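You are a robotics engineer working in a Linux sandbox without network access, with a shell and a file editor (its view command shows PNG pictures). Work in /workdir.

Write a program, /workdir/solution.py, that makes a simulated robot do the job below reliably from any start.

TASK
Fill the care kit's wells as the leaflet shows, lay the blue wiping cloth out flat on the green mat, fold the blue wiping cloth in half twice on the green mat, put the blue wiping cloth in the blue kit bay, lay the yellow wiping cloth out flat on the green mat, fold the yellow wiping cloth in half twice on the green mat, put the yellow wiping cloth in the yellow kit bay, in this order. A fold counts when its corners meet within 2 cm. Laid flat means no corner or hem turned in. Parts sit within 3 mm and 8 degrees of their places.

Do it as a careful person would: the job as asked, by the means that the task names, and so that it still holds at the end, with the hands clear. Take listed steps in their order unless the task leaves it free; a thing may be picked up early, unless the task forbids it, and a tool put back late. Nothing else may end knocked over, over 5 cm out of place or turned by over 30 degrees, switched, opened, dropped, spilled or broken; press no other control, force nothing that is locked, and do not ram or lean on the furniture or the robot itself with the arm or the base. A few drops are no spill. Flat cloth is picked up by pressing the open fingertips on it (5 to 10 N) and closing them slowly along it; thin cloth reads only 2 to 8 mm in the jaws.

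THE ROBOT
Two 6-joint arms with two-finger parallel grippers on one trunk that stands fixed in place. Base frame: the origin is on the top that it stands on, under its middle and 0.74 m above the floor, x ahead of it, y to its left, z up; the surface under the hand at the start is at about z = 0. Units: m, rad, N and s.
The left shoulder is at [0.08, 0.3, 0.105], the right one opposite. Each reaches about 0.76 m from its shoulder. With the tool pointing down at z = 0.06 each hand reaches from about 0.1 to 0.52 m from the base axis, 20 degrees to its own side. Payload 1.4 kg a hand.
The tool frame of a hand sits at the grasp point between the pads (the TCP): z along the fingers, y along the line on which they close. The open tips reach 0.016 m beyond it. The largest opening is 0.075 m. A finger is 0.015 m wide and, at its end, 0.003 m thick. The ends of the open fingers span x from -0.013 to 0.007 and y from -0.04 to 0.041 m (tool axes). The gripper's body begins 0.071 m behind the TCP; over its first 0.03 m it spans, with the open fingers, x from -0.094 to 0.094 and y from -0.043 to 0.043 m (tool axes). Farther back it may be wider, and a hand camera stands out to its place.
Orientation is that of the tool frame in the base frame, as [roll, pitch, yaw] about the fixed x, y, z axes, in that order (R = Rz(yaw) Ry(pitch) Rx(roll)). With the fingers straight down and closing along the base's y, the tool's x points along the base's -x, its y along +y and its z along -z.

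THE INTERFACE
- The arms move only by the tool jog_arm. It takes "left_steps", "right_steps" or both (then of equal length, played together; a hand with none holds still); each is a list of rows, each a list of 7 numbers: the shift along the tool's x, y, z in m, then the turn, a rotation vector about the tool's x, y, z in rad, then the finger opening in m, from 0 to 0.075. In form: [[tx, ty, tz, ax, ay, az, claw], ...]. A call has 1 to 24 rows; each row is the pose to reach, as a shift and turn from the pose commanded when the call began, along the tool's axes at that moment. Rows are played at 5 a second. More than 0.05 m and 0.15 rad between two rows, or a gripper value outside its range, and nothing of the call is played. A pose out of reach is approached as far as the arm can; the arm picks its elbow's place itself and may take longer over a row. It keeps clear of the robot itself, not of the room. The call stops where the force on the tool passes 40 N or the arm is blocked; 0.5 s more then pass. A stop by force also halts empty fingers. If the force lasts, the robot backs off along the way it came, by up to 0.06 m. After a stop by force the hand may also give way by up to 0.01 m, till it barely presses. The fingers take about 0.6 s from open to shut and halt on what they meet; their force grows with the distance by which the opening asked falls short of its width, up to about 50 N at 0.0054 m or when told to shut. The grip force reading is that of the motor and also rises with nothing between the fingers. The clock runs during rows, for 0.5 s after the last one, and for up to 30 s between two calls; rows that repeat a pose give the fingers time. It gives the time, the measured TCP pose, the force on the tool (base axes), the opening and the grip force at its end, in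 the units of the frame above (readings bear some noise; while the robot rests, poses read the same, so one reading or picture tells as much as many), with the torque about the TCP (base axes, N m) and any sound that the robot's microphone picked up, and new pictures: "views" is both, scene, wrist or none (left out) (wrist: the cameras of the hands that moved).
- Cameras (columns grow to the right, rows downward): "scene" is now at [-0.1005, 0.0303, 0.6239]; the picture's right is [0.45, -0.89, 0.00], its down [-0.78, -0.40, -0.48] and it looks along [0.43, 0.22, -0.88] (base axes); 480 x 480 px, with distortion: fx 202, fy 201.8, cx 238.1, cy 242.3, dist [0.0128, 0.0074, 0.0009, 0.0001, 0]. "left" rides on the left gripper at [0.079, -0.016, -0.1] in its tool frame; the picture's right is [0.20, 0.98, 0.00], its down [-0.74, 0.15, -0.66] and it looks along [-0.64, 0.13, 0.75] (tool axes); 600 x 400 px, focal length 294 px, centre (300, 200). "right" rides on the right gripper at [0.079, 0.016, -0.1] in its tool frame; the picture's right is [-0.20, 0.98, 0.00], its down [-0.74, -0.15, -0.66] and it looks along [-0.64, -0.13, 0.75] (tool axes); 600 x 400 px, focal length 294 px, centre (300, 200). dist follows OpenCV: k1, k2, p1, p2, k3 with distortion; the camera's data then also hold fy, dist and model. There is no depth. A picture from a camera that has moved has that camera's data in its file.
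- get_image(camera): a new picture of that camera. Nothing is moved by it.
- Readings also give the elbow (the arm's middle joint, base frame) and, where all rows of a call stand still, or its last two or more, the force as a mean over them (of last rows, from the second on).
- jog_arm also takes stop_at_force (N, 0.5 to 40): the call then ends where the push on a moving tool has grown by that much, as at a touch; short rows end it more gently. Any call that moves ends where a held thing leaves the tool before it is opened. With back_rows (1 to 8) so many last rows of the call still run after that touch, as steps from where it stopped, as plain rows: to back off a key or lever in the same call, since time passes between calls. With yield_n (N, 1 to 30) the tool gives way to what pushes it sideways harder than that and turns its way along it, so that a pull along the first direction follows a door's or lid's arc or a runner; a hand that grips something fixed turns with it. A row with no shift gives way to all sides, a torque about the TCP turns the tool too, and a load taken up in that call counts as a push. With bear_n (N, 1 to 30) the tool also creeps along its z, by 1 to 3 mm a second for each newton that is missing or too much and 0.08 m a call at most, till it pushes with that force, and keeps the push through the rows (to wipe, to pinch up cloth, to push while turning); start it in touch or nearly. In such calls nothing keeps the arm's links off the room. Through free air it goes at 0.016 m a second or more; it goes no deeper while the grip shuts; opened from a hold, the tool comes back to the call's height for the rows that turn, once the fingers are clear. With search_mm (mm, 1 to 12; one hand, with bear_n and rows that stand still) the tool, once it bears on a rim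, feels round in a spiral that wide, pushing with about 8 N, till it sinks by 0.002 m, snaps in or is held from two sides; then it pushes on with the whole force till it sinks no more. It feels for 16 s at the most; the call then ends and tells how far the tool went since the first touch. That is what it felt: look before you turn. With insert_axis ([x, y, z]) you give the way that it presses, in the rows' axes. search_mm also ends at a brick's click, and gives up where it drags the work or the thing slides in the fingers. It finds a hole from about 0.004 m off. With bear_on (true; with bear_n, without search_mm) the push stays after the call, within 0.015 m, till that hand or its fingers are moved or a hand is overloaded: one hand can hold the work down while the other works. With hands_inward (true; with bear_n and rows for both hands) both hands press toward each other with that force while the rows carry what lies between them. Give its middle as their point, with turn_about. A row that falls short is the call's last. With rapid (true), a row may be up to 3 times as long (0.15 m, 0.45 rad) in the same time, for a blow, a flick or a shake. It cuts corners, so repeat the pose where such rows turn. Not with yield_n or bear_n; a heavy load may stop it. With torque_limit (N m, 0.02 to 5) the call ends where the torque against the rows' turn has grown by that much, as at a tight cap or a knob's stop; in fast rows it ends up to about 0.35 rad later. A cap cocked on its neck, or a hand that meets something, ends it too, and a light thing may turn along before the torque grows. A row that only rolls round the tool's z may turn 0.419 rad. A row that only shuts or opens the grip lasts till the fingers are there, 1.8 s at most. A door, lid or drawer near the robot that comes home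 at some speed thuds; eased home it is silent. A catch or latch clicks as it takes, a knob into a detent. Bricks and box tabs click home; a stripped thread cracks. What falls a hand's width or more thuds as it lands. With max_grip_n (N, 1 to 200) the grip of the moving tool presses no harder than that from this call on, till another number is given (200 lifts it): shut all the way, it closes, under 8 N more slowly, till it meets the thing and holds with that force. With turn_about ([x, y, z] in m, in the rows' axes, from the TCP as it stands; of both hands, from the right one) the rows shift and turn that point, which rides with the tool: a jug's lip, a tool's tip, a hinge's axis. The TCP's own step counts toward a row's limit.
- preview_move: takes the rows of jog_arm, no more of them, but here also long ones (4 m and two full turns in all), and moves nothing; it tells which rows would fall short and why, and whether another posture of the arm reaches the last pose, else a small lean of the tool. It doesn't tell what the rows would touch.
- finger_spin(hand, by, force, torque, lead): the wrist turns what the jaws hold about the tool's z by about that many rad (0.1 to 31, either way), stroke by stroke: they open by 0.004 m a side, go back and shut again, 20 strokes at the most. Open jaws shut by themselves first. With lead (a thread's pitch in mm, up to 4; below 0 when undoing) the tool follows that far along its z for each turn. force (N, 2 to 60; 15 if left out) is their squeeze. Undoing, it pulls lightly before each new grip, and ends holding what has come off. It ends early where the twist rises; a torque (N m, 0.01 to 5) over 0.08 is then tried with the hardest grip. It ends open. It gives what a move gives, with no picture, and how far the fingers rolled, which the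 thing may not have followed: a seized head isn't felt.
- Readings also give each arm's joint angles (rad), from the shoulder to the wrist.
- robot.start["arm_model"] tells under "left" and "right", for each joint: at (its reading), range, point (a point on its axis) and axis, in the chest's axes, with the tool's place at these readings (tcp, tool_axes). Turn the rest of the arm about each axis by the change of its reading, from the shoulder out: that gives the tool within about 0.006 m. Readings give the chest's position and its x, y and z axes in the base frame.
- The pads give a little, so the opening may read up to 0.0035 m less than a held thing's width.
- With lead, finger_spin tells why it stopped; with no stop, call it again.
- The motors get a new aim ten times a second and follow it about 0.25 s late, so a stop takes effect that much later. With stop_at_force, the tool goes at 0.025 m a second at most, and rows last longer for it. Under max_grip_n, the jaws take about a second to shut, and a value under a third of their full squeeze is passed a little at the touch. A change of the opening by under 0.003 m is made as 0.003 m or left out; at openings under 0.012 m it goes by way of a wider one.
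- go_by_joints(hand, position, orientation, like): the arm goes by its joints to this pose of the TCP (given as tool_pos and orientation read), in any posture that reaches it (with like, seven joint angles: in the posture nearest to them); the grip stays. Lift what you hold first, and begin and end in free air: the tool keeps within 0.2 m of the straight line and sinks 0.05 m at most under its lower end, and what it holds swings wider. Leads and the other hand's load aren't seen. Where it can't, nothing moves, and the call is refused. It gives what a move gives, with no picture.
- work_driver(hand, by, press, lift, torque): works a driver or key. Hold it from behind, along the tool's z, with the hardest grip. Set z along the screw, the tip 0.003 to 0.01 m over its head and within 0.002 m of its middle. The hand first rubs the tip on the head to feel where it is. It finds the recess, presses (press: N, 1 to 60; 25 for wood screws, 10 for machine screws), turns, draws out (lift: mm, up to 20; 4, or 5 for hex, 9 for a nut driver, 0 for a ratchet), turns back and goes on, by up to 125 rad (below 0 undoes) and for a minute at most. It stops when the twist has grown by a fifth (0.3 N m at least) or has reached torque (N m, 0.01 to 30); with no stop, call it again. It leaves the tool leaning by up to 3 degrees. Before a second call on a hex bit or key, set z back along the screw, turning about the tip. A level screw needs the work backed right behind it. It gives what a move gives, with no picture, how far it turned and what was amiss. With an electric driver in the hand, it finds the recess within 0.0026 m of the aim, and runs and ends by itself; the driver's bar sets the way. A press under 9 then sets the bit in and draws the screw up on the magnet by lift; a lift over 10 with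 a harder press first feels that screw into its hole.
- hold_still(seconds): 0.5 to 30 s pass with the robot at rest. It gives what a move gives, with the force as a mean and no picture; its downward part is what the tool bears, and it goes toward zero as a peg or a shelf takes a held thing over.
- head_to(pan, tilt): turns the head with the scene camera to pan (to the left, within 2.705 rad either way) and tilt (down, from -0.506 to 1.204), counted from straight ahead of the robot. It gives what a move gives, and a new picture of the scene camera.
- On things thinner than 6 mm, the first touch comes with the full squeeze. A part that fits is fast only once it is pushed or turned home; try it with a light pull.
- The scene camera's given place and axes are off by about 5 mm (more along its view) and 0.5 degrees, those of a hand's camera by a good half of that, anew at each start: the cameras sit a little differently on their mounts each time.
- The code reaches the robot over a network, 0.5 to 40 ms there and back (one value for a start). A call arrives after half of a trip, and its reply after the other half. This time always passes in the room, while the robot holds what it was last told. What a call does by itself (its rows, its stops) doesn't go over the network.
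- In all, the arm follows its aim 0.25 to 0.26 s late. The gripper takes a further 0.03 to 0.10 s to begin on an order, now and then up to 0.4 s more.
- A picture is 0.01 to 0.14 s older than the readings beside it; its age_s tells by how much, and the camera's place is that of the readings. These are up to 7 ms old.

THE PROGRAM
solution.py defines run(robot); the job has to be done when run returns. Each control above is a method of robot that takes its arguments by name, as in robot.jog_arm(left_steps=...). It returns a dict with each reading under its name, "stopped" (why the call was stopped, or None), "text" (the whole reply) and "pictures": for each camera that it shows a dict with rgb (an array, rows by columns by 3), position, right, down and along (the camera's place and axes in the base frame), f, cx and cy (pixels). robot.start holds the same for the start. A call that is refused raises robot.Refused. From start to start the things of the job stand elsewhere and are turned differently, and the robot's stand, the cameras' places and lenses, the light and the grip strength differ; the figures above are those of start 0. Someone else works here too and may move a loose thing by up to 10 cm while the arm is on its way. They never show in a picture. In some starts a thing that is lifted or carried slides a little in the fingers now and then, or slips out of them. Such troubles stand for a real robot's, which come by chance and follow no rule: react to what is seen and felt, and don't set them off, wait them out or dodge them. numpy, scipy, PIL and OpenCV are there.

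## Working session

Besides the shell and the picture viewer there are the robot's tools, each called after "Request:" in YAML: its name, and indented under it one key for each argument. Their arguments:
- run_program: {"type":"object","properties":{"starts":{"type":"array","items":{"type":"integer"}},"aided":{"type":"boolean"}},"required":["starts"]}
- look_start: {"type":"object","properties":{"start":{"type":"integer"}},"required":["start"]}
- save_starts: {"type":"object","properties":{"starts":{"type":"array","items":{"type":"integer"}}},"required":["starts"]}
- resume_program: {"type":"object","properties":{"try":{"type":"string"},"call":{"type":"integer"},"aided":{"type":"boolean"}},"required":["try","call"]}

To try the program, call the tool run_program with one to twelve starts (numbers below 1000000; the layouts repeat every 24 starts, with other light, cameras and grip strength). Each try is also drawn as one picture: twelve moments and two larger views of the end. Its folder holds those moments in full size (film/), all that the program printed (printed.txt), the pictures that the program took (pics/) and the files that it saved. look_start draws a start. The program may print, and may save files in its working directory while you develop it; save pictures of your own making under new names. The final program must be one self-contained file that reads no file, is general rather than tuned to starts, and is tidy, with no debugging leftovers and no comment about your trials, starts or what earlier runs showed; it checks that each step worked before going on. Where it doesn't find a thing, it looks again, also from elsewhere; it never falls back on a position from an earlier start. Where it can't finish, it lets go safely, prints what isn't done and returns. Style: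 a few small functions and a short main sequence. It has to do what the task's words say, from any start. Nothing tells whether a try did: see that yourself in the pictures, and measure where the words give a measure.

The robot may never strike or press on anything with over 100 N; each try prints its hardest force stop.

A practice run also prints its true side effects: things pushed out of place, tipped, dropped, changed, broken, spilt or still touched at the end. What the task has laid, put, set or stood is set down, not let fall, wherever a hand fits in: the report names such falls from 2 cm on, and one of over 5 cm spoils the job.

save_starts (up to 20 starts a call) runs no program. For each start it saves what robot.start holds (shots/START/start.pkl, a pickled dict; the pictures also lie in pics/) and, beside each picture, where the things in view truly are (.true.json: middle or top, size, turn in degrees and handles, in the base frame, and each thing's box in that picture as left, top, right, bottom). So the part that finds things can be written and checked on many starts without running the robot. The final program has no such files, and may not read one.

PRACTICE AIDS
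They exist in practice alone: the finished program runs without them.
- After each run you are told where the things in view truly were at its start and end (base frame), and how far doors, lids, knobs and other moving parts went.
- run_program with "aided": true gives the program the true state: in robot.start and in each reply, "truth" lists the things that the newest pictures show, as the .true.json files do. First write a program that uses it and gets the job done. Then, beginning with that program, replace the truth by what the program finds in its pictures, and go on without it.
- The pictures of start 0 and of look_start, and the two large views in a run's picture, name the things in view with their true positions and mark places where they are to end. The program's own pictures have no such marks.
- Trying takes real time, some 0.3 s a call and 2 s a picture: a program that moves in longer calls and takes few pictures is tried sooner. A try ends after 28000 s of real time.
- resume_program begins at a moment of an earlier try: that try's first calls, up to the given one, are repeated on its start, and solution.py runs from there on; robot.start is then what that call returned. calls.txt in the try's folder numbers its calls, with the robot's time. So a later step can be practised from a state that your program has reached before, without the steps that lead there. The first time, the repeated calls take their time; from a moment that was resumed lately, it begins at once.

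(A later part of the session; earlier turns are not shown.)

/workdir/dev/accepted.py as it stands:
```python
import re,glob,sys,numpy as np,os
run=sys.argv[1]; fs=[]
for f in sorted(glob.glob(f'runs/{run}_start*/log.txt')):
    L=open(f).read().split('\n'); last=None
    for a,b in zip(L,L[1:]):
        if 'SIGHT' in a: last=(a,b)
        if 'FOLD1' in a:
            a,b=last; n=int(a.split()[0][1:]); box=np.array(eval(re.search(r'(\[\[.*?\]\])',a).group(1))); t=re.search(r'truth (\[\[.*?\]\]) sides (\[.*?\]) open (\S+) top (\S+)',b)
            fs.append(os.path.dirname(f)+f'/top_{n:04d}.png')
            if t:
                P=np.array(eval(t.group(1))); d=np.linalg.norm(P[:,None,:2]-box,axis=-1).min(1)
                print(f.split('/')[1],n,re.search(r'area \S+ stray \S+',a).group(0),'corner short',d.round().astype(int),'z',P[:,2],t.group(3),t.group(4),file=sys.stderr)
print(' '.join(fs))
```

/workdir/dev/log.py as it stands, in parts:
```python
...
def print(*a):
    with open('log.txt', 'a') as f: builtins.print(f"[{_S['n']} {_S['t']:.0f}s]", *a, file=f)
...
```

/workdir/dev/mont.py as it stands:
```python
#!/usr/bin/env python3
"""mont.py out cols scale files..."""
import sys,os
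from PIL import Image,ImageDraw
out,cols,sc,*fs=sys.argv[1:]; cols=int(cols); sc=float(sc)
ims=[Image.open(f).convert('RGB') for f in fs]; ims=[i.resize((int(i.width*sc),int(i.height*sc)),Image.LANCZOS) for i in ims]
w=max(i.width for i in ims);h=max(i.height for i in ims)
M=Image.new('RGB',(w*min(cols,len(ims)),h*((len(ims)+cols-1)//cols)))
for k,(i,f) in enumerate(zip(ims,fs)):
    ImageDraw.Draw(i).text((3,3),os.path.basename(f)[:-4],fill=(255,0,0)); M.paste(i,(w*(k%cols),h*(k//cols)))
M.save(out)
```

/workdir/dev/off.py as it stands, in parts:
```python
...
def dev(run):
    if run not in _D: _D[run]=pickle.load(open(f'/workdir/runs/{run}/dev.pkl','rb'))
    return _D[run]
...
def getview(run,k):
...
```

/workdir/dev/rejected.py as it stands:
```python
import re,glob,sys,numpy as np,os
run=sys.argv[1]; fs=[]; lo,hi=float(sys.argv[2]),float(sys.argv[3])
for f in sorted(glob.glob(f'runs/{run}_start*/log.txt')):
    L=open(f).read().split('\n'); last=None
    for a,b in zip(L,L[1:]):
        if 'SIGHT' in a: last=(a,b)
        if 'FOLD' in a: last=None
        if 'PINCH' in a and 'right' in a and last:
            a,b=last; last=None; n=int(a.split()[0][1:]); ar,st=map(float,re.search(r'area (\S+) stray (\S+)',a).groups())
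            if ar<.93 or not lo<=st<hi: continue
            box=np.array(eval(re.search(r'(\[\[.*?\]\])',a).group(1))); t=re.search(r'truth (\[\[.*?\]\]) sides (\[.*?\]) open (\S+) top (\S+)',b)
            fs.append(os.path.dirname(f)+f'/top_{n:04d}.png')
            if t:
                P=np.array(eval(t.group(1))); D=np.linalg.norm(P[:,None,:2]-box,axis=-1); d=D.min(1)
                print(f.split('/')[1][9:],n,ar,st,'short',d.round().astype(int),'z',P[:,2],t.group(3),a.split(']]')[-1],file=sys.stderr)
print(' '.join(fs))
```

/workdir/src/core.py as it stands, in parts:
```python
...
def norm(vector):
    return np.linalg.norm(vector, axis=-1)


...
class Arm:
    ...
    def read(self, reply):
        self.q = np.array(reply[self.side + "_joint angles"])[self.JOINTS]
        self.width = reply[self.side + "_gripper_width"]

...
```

View /workdir/tmp/a.png

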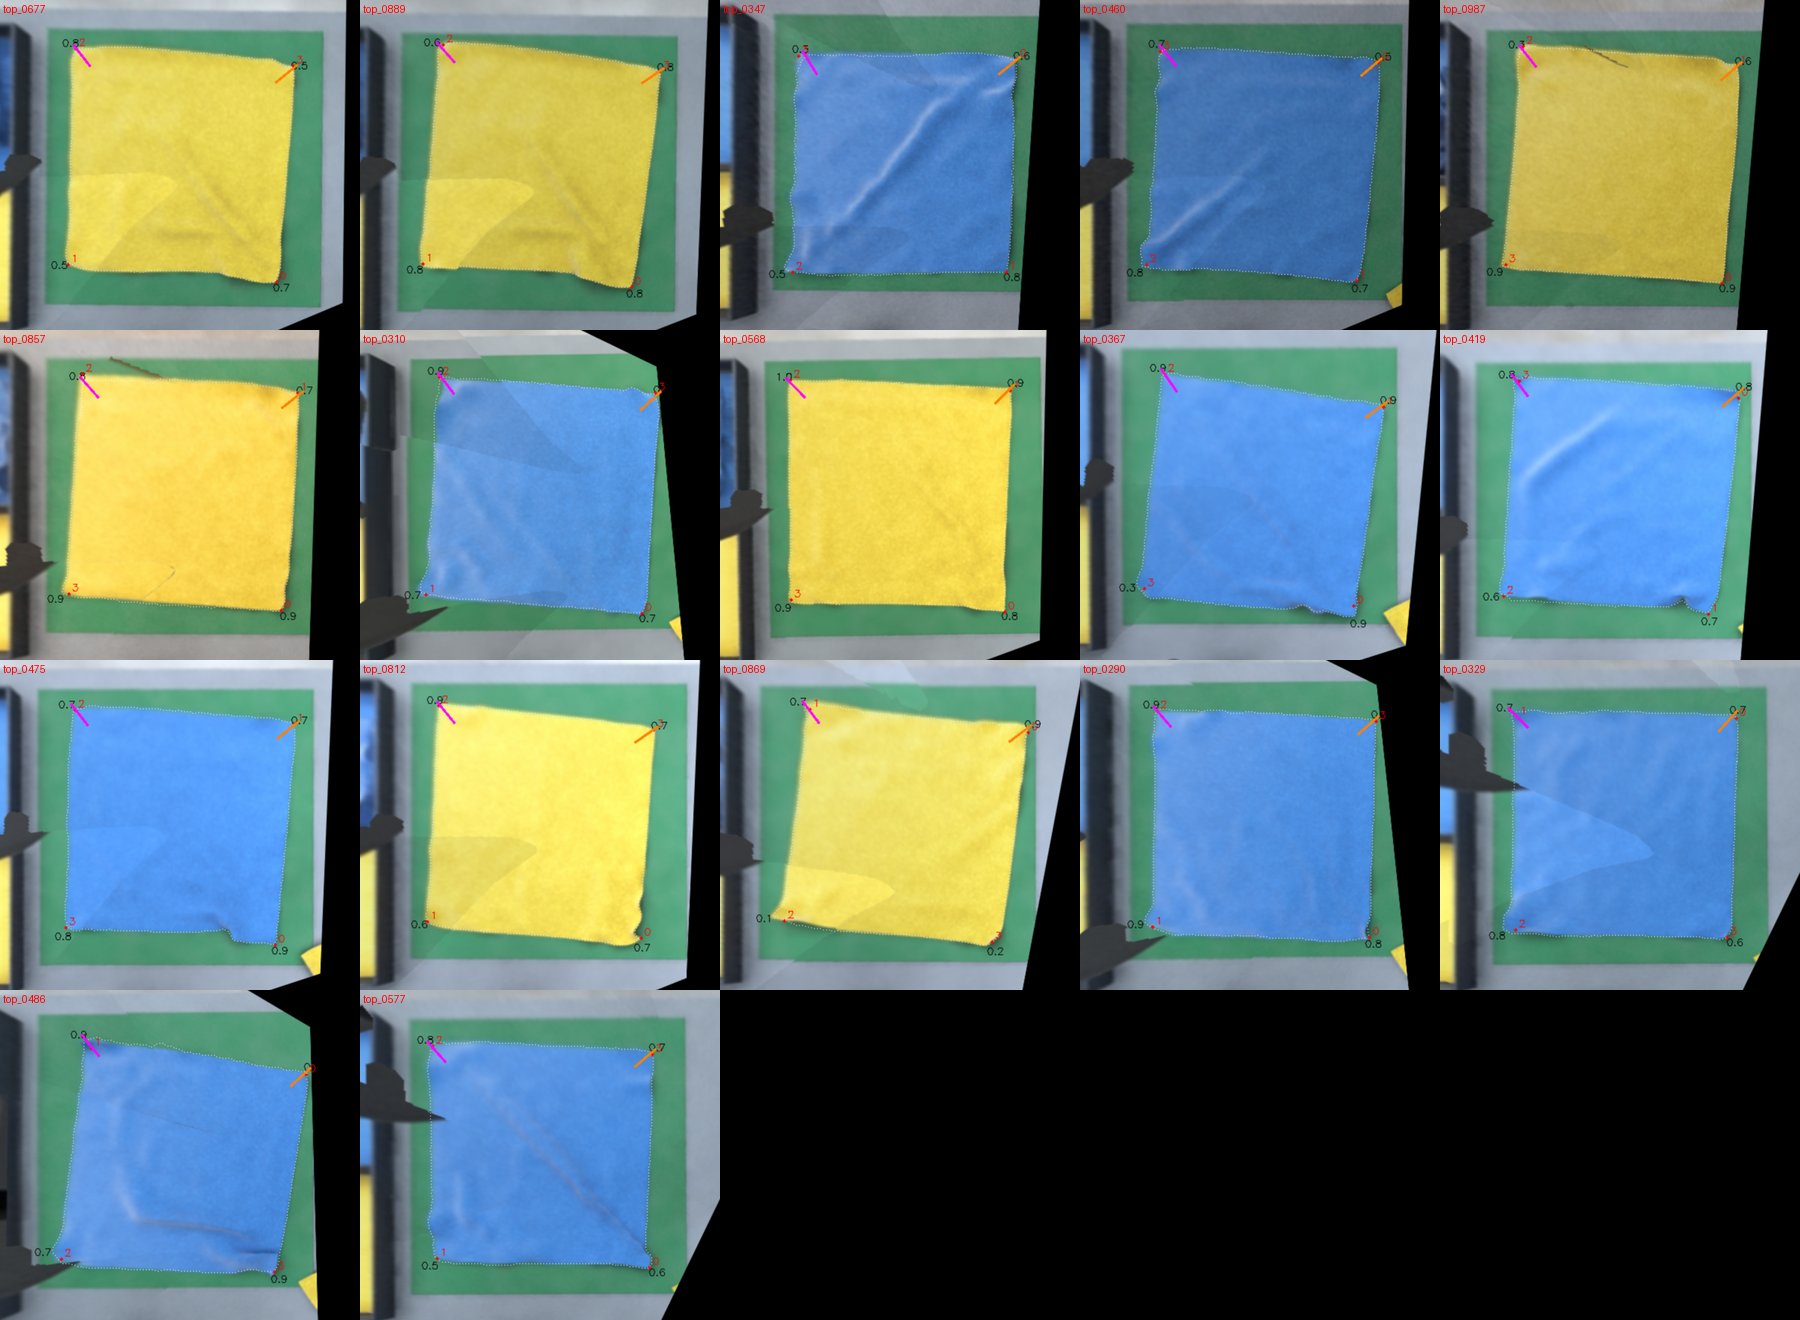

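```bash
cd /workdir; nproc; python3 dev/mont.py tmp/a.png 6 0.66 runs/069_start37/top_*.png; grep -B3 -A2 "REPLY" runs/069_start37/log.txt | grep -v "truth\|held thing" | cut -c1-330 | tail -24
```

```text
2
[314 471s]   nip [('left', 0.0)]
[314 471s]   release at [[127, 422, 12]] aim [[130, 422, 12]] [0.0]
[324 486s]   nip [('left', 0.0022)]
[324 486s]   release at [[180, 101, 16]] aim [[180, 101, 14]] [0.0001]
--
[455 740s] SIGHT v 92 area 0.35 stray 40.7
[455 740s] PINCH [('left', [190, 330], 'yaw', 22, 'tilt', 17, 0.06), ('right', [298, 134], 'yaw', 64, 'tilt', 10, 0.02)]
[463 760s]   nip [('left', 0.0), ('right', 0.0016)]
[463 760s]   release at [[198, 336, 10]] aim [[193, 333, 14]] [0.0]
--
[491 806s] SIGHT v 95 area 0.54 stray 29.1 [[207, 170], [349, 128], [490, 329], [194, 365]] [148, 245, 298, 195]
[491 806s] PINCH [('left', [442, 245], 'yaw', 44, 'tilt', 1, 0.0), ('right', [202, 150], 'yaw', -32, 'tilt', 1, 0.0)]
[499 822s]   nip [('left', 0.0018), ('right', 0.0022)]
[499 822s]   widths [0.0018, 0.0022]
--
[532 871s]   release at [[295, 454, 23]] aim [[293, 453, 12]] [0.0]
[540 883s]   nip [('left', 0.0)]
[540 883s]   release at [[296, 451, 23]] aim [[295, 451, 12]] [0.0]
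[545 890s] REPLY jog_arm stopped in row 5 (left hand): the force on the tool passed its limit at 40 N (the readings are from after the stop); the commanded pose is now the measured one []
[545 890s]   widths [0.04, 0.0024]
[545 890s] Laying the cloth out again: stopped in row 5 (left hand): the force on the tool passed its limit at 40 N (the readings are from after the stop); the commanded pose is now the measured one.
[545 890s]   release at [[286, 443, 5]] aim [[286, 443, 5]] [0.04]
[548 893s]   release at [[182, 130, 10]] aim [[182, 131, 14]] [0.0024]
[569 915s] SIGHT v 113 area 0.56 stray 27.3 [[179, 389], [182, 116], [415, 241], [265, 479]] [273, 265, 282, 125]
```

View /workdir/tmp/a.png

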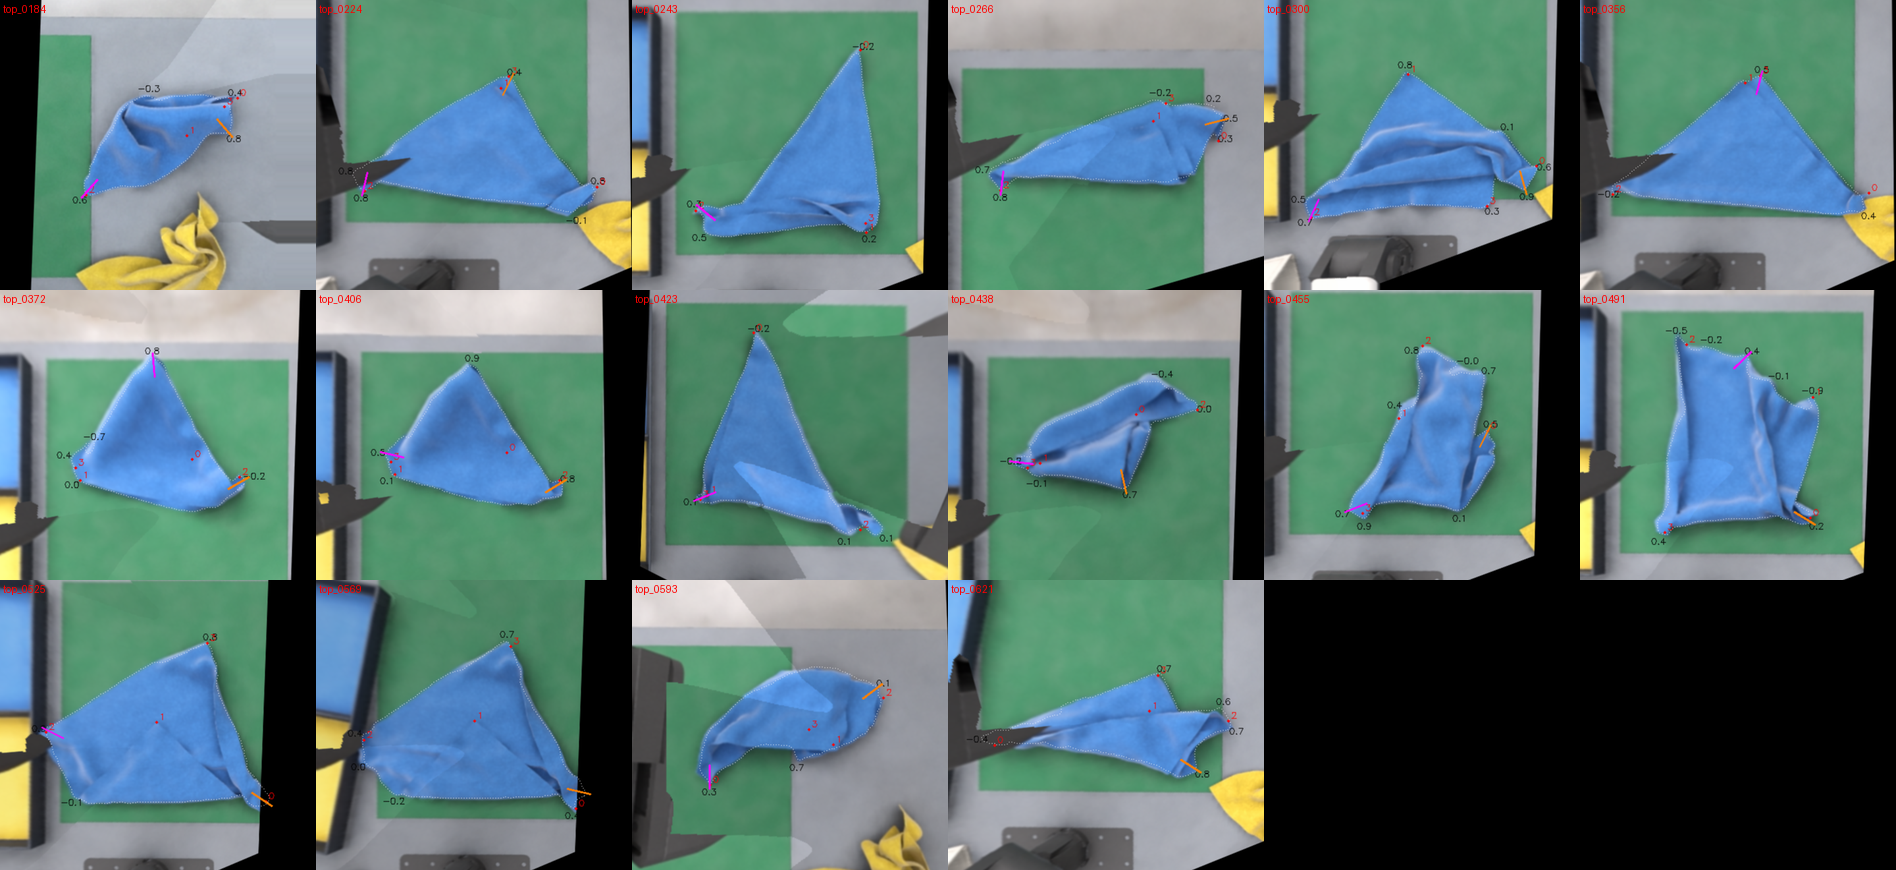

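```bash
cd /workdir && cat > dev/lays.py <<'E'
import re,glob,sys,numpy as np,os
R=[]
for f in sum([sorted(glob.glob(f'runs/{r}_start*/log.txt')) for r in sys.argv[1].split(',')],[]):
    L=open(f).read().split('\n'); cur=None; first=False
    for a,b in zip(L,L[1:]):
        if 'SIGHT' in a:
            ar=float(re.search(r'area (\S+)',a).group(1)); t=re.search(r'truth (\[\[.*?\]\]) sides',b)
            if cur and 'w' in cur: cur['after']=ar; R.append(cur)
            cur=dict(run=f.split('/')[1],n=int(a.split()[0][1:]),area=ar,P=t and np.array(eval(t.group(1))),nips=0)
        if 'FOLD' in a or 'BAY' in a: cur=None
        if cur and 'PINCH' in a: cur['p']=[x[1] for x in eval(a.split('PINCH ')[1])]
        if cur and ' nip ' in a: cur['nips']+=1
        if cur and 'widths' in a: cur['w']=eval(a.split('widths ')[1])
if __name__=='__main__':
  for r in R:
    if .32<r['area']<.7:
        near=None if r['P'] is None else [''.join(str(i) for i in range(4) if np.linalg.norm(r['P'][i,:2]-p)<27) or '-' for p in r['p']]
        print(r['run'][:3],r['run'][9:],r['n'],r['area'],'->',r['after'],near,[round(w*1e4) for w in r['w']],r['nips'],int(np.linalg.norm(np.subtract(r['p'][0],r['p'][-1]))))
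E
python3 dev/lays.py 069 | head -70
```

```text
069 36 290 0.51 -> 0.9 ['3', '0'] [16, 20] 1 261
069 36 511 0.34 -> 0.45 ['2', '13'] [20, 27] 1 231
069 36 532 0.45 -> 0.8 ['2', '13'] [20, 20] 3 254
069 36 1038 0.33 -> 0.31 ['-', '023'] [23, 23] 1 188
069 36 1100 0.37 -> 0.53 ['-', '3'] [16, 23] 1 294
069 36 1121 0.53 -> 0.53 ['-', '2'] [0, 23] 4 297
069 36 1164 0.53 -> 0.41 ['-', '2'] [27, 16] 3 291
069 36 1201 0.41 -> 0.62 ['1'] [23] 1 0
069 36 1216 0.62 -> 0.99 ['1', '2'] [20, 20] 1 266
069 37 224 0.44 -> 0.4 ['2', '13'] [22, 27] 1 265
069 37 243 0.4 -> 0.31 ['2'] [15] 1 0
069 37 300 0.45 -> 0.47 ['2', '-'] [22, 21] 4 320
069 37 356 0.47 -> 0.36 ['13'] [29] 1 0
069 37 372 0.36 -> 0.34 ['-', '2'] [0, 16] 3 220
069 37 406 0.34 -> 0.37 ['3', '2'] [15, 27] 1 253
069 37 423 0.37 -> 0.26 ['13'] [16] 1 0
069 37 455 0.35 -> 0.54 ['3', '0'] [19, 16] 3 223
069 37 491 0.54 -> 0.59 ['-', '0'] [18, 22] 1 258
069 37 525 0.59 -> 0.56 ['2', '0'] [400, 24] 2 333
069 37 569 0.56 -> 0.3 ['0'] [25] 1 0
069 40 233 0.44 -> 0.8 ['13', '0'] [17, 17] 3 254
069 40 889 0.46 -> 0.92 ['2', '13'] [17, 27] 1 264
069 41 246 0.45 -> 0.79 ['2', '13'] [19, 19] 1 266
069 41 538 0.48 -> 0.98 ['2', '1'] [15, 19] 1 268
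069 42 223 0.45 -> 0.49 ['2', '13'] [14, 18] 3 263
069 42 262 0.49 -> 0.43 ['13'] [16] 2 0
069 42 295 0.43 -> 0.97 ['3', '0'] [18, 16] 2 224
069 42 733 0.47 -> 0.89 ['2', '1'] [16, 18] 2 253
069 43 216 0.37 -> 0.46 ['-', '13'] [36, 21] 1 245
069 43 244 0.46 -> 0.47 ['13', '0'] [39, 21] 2 271
069 43 271 0.47 -> 0.47 ['13'] [21] 1 0
069 43 294 0.47 -> 0.56 ['3', '-'] [30, 21] 1 295
069 43 325 0.56 -> 0.88 ['2', '-'] [15, 27] 1 256
069 43 752 0.5 -> 0.92 ['2', '1'] [18, 15] 1 266
069 44 248 0.45 -> 0.88 ['2', '13'] [33, 23] 2 274
069 44 518 0.38 -> 0.87 ['2', '1'] [17, 17] 1 264
069 45 252 0.45 -> 0.49 ['2', '13'] [16, 16] 2 273
069 45 281 0.49 -> 0.6 ['13'] [16] 1 0
069 45 305 0.6 -> 0.98 ['3', '0'] [20, 20] 2 275
069 45 729 0.57 -> 0.6 ['1', '0'] [16, 0] 3 262
069 45 777 0.6 -> 0.97 ['1', '0'] [20, 16] 1 273
069 5 241 0.47 -> 1.0 ['13', '0'] [18, 18] 2 248
069 5 791 0.43 -> 0.48 ['2', '3'] [18, 36] 2 265
069 5 819 0.48 -> 0.29 ['1'] [18] 1 0
```

```bash
cd /workdir && for s in 36 43; do grep -B4 -A4 "REPLY" runs/069_start$s/log.txt | grep -v "truth" | cut -c1-400 | grep -B4 -A3 "out of reach" ; done; grep -h "REPLY" runs/069_start*/log.txt | sed 's/^\[[^]]*\]//; s/row [0-9]*/row/' | cut -c1-150 | sort | uniq -c
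```

```text
--
[1038 1704s] PINCH [('left', [337, 246], 'yaw', 53, 'tilt', 1, 0.0), ('right', [469, 111], 'yaw', 45, 'tilt', 28, 0.17)]
[1044 1735s]   nip [('left', 0.0023), ('right', 0.0023)]
[1044 1735s]   widths [0.0023, 0.0023]
[1048 1747s] REPLY jog_arm None ["right hand out of reach, approached as far as the arm can: row 20 (row 20: the arm would meet the robot's body; short by 0.008 m and 0.017 rad)"]
[1050 1748s] Laying the cloth out again: the robot cut a move short.
[1050 1748s]   release at [[221, 342, 11]] aim [[221, 342, 11]] [0.0023]
[1054 1758s]   release at [[203, 174, 14]] aim [[202, 173, 11]] [0.0023]
[1058 1762s] REPLY jog_arm None ['right hand out of reach, approached as far as the arm can: row 1 (row 1: the arm would meet the other arm; short by 0.011 m and 0.0 rad)']
[1068 1776s] SIGHT v 185 area 0.31 stray 16.5 [[214, 339], [187, 147], [410, 314], [318, 406]] [194, 279, 130, 124]
[1068 1776s] PINCH [('left', [323, 397], 'yaw', -15, 'tilt', 1, 0.0), ('right', [211, 156], 'yaw', -5, 'tilt', 1, 0.0)]
[1074 1794s]   nip [('left', 0.0016), ('right', 0.0)]
[216 291s] PINCH [('left', [222, 401], 'yaw', 28, 'tilt', 1, 0.0), ('right', [345, 188], 'yaw', 69, 'tilt', 25, 0.13)]
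[222 309s]   nip [('left', 0.0036), ('right', 0.0021)]
[222 309s]   widths [0.0036, 0.0021]
[226 321s] REPLY jog_arm None ["right hand out of reach, approached as far as the arm can: row 20 (row 20: the arm would meet the robot's body; short by 0.004 m and 0.0 rad)"]
[228 323s] Laying the cloth out again: the robot cut a move short.
[228 323s]   release at [[213, 369, 14]] aim [[213, 369, 14]] [0.0033]
[232 327s]   release at [[193, 160, 17]] aim [[191, 160, 17]] [0.0018]
      1  REPLY jog_arm None ["right hand out of reach, approached as far as the arm can: row (row 20: the arm would meet the robot's body; short by 0.004 m an
      1  REPLY jog_arm None ["right hand out of reach, approached as far as the arm can: row (row 20: the arm would meet the robot's body; short by 0.008 m an
      1  REPLY jog_arm None ['right hand out of reach, approached as far as the arm can: row (row 1: the arm would meet the other arm; short by 0.011 m and 0.
      1  REPLY jog_arm stopped in row (left hand): the force on the tool passed its limit at 40 N (the readings are from after the stop); the commanded pose i
     18  REPLY jog_arm stopped in row (left hand): the held thing left the tool; the commanded pose is now the measured one []
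      8  REPLY jog_arm stopped in row (right hand): the held thing left the tool; the commanded pose is now the measured one []
```

```bash
cd /workdir && python3 - <<'E'
import re,glob,os
fs=[]
for f in sorted(glob.glob('runs/069_start*/log.txt')):
    L=open(f).read().split('\n'); on=False; cur=[]
    for a in L:
        if 'FOLD2' in a: on=True; cur=[]
        if on and 'HEM' in a:
            n=int(a.split()[0][1:])
            if n not in cur: cur.append(n)
        if on and 'BAY' in a:
            on=False; fs+=[os.path.dirname(f)+f'/close_{n:04d}.png' for n in cur[:2]]
os.system('python3 dev/mont.py tmp/a.png 6 1.1 '+' '.join(fs))
E
```

```text
(no output)
```

View /workdir/tmp/a.png

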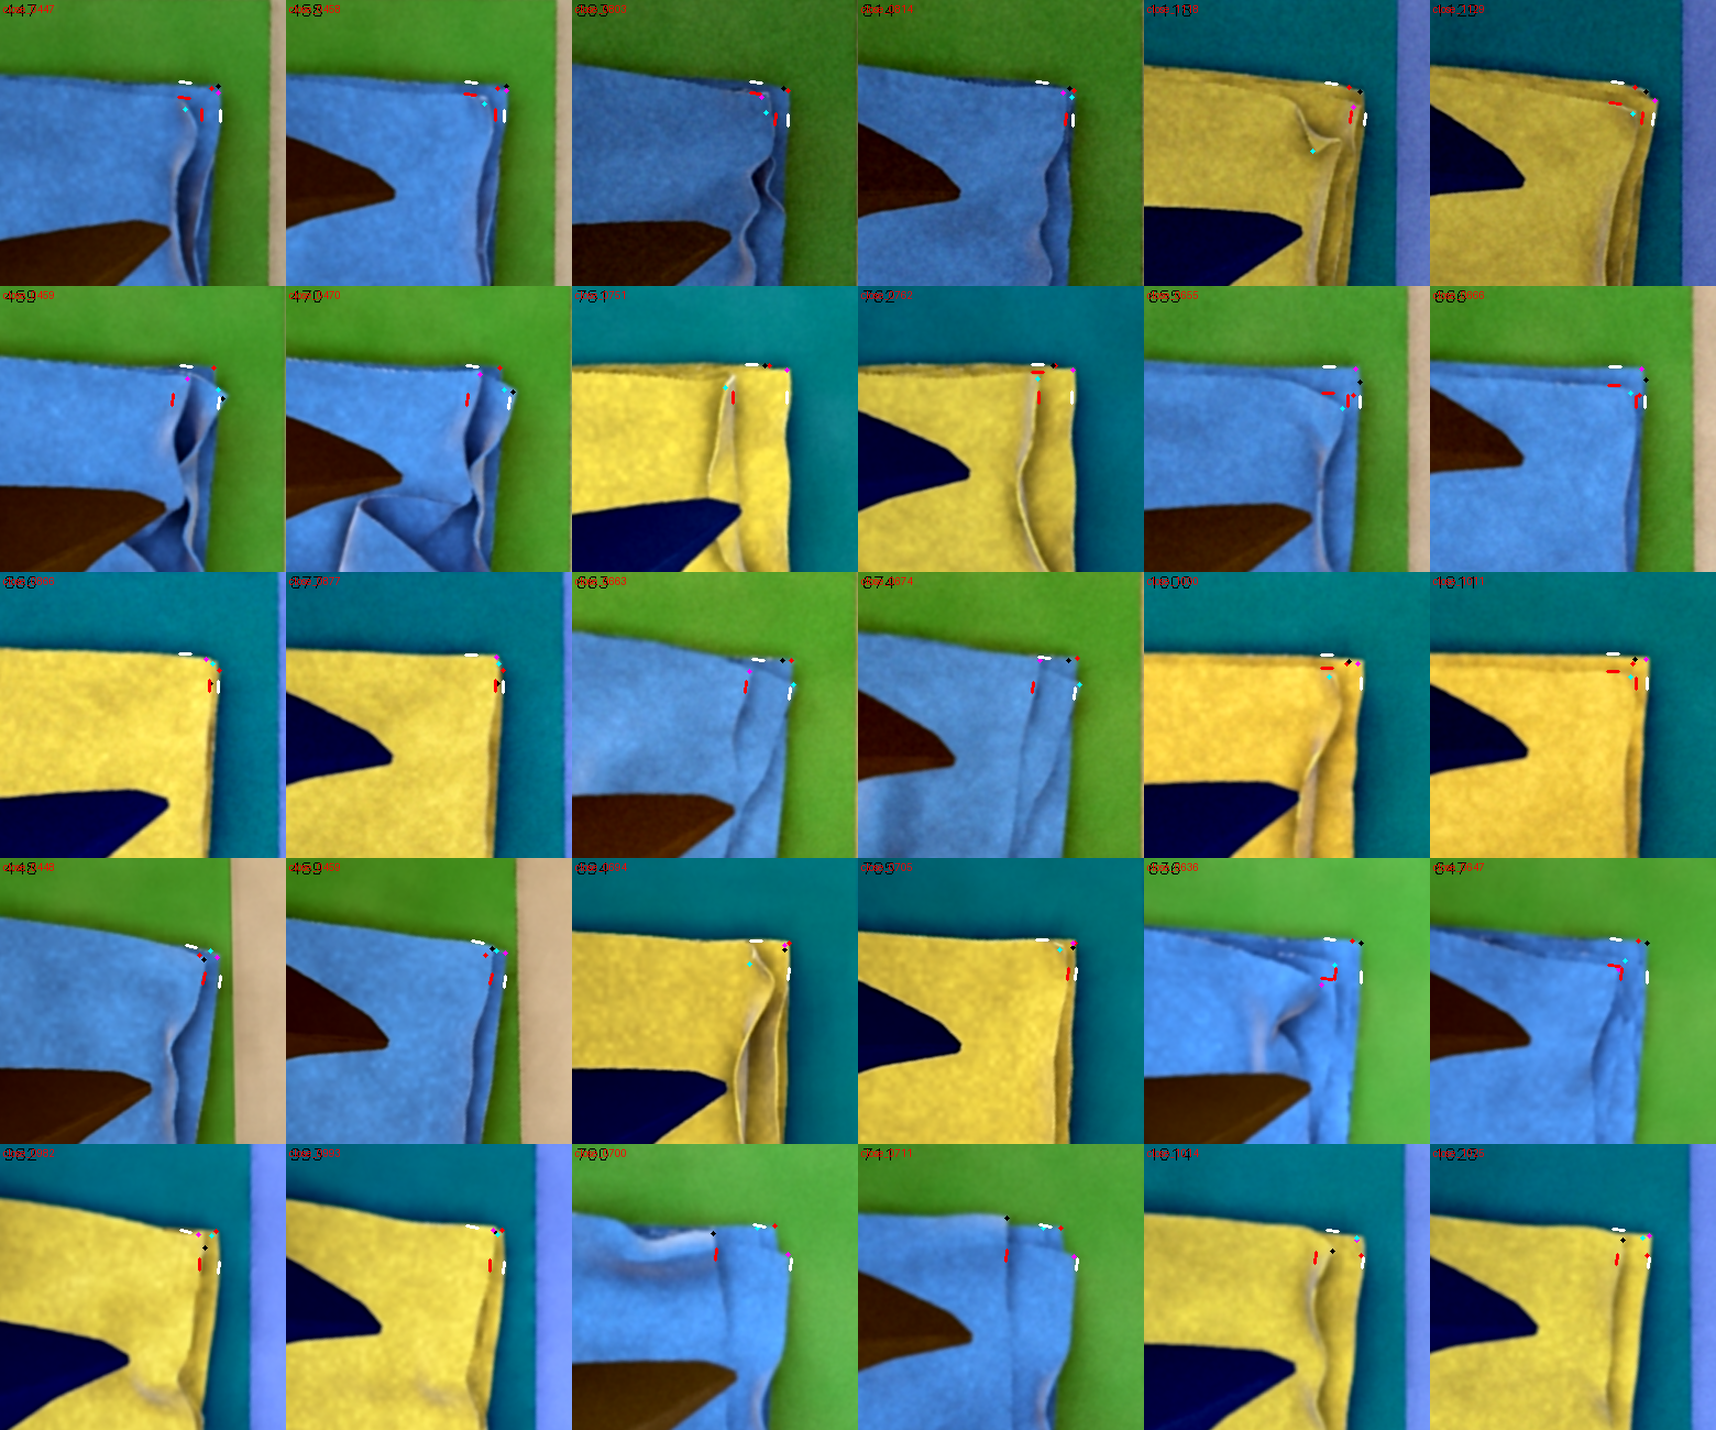

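```bash
cd /workdir && cat > dev/f2.py <<'E'
import re,glob,os,sys
fs=[]
for f in sorted(glob.glob(f'runs/{sys.argv[1]}_start*/log.txt')):
    L=open(f).read().split('\n'); on=False
    for a in L:
        if 'FOLD2' in a: on=True; out=f.split('/')[1][9:]
        if on and 'ONE' in a: out+=' '+a.split('] ',2)[2]
        if on and ' nip ' in a: n=int(a.split()[0][1:])+1; fs.append(os.path.dirname(f)+f'/close_{n:04d}.png'); out+=f' @{n}'
        if on and 'release' in a: out+=' rel '+a.split(']] ')[-1]
        if on and 'SIGHT' in a: on=False; print(out,a.split('area')[1][:6])
os.system('python3 dev/mont.py tmp/a.png 6 0.95 '+' '.join(fs))
E
python3 dev/f2.py 069 | cut -c1-200
```

```text
36 inner off [6, 3, 1] z out/in [[1.0, 2.9], [1.6, 2.8], [1.2, 1.8]] w 0.0066 @437 rel [0.0043]  0.26 
36 inner off [4, 2, 1] z out/in [[0.8, 2.8], [1.6, 2.7], [1.9, 2.6]] w 0.0105 @1018 rel [0.0105]  0.33 
40 inner off [2, 3, 0] z out/in [[1.4, 3.0], [1.7, 3.1], [2.7, 3.0]] w 0.0037 @793 rel [0.0031]  0.26 
40 inner off [1, 0, 0] z out/in [[1.2, 2.6], [2.1, 3.2], [2.6, 2.9]] w 0.0041 @1108 rel [0.0037]  0.26 
41 inner off [2, 1, -1] z out/in [[1.3, 2.9], [1.1, 2.2], [2.4, 3.0]] w 0.0087 @449 rel [0.008]  0.25 
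41 inner off [2, 7, 2] z out/in [[1.3, 2.8], [1.6, 3.2], [2.2, 2.5]] w 0.0034 @741 rel [0.003]  0.25 
42 inner off [1, 2, 2] z out/in [[1.3, 2.9], [1.2, 2.5], [2.0, 2.3]] w 0.0036 @645 rel [0.0034]  0.27 
42 inner off [0, 0, 0] z out/in [[0.9, 2.7], [1.1, 2.3], [1.8, 2.1]] w 0.0041 @856 rel [0.0032]  0.26 
43 inner off [2, 2, -4] z out/in [[1.1, 2.7], [1.1, 2.3], [2.1, 2.3]] w 0.0024 @653 rel [0.0024]  0.26 
43 inner off [1, 2, 3] z out/in [[1.1, 2.6], [1.1, 2.3], [2.0, 2.7]] w 0.009 @990 rel [0.009]  0.26 
44 inner off [0, 1, 1] z out/in [[0.3, 1.8], [1.0, 2.1], [1.8, 2.4]] w 0.0092 @438 rel [0.0092]  0.26 
44 inner off [1, 1, -1] z out/in [[0.8, 2.2], [1.6, 2.7], [1.4, 1.8]] w 0.0043 @684 rel [0.004]  0.26 
45 inner off [2, 1, -2] z out/in [[0.7, 2.5], [1.2, 2.4], [5.1, 5.3]] w 0.0035 @626 rel [0.0023]  0.27 
45 inner off [2, 2, 3] z out/in [[0.9, 2.7], [1.2, 2.6], [5.1, 5.3]] w 0.0027 @972 rel [0.0027]  0.26 
5 inner off [4, -3, -2] z out/in [[0.6, 2.3], [1.8, 2.8], [4.9, 5.1]] w 0.0027 @690 rel [0.0027]  0.27 
5 inner off [3, 2, 1] z out/in [[1.2, 2.8], [1.5, 2.8], [1.6, 2.3]] w 0.0102 @1004 rel [0.0102]  0.26 
```

View /workdir/tmp/a.png

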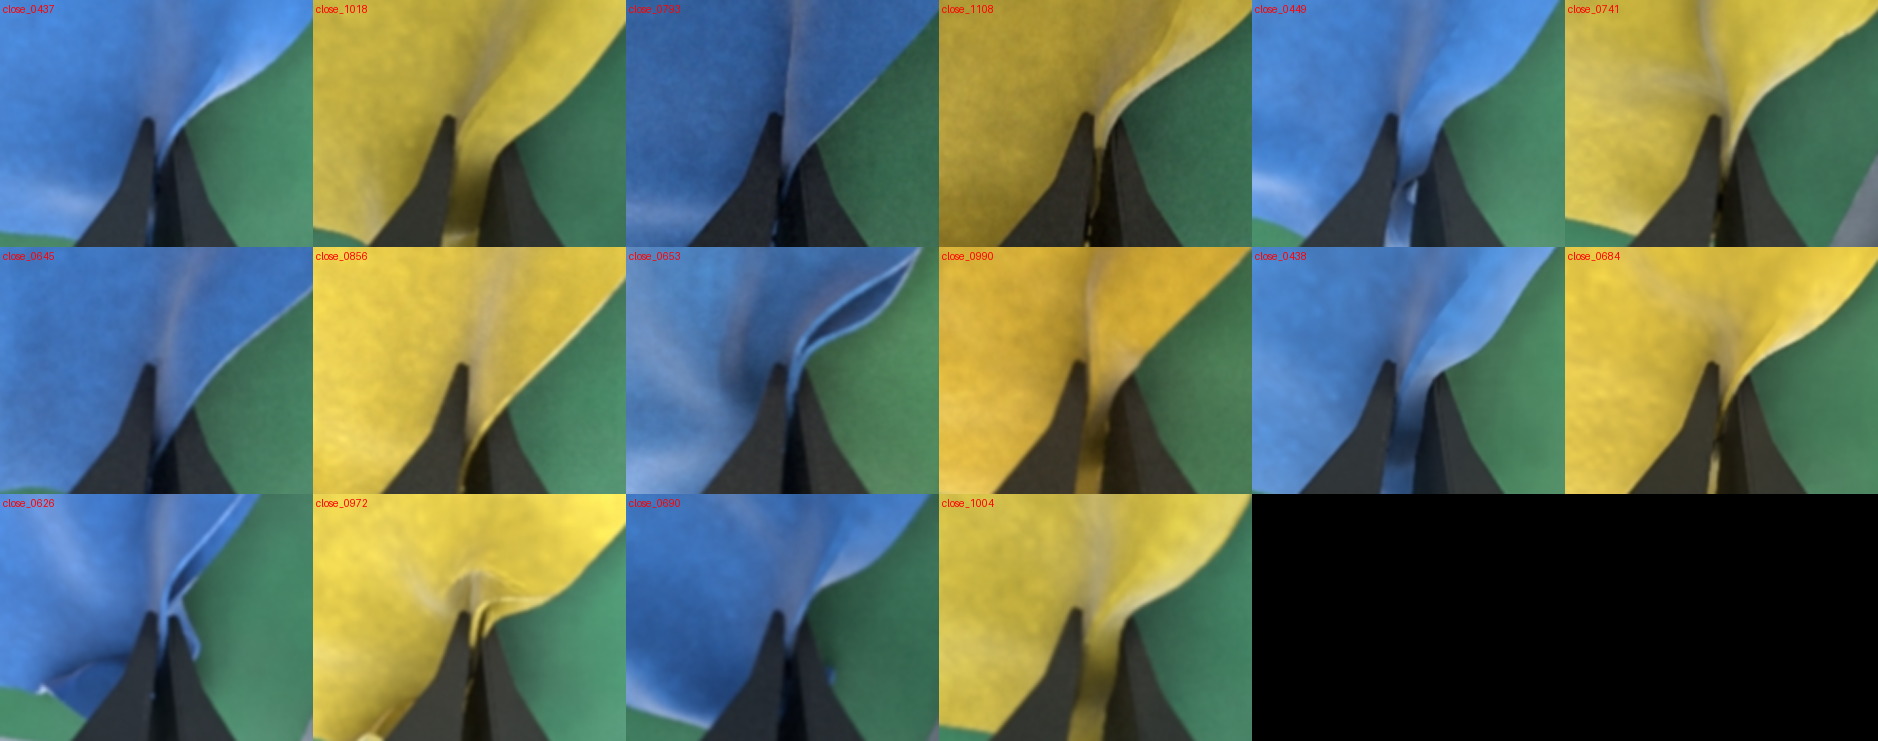

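```bash
cd /workdir
python3 - <<'E'
exec(open('dev/off.py').read())
import re
ims=[]
for s in (37,40,44):
    run=f'069_start{s}'; d=dev(run); L=open(f'runs/{run}/log.txt').read()
    for name in ('drain','hand'):
        n=int(re.search(r'\[(\d+) \d+s\] SEATED '+name,L).group(1)); k=[m['k'] for m in d['views'] if m['call']==n][0]
        v=getview(run,k); ims+=[v.rgb.astype(np.uint8)]
        if s==40: ims+=[PAL[v.labels]]
run='069_start38'; d=dev(run); ks=[m['k'] for m in d['views'] if 257<m['call']<=263]
for k in ks: v=getview(run,k); ims+=[v.rgb.astype(np.uint8)]
ims+=[PAL[v.labels]]
im=np.vstack([np.hstack(ims[i:i+3]) for i in range(0,12,3)]); cv2.imwrite('tmp/a.png',cv2.resize(im,None,fx=.85,fy=.85)[...,::-1])
E
```

```text
(no output)
```

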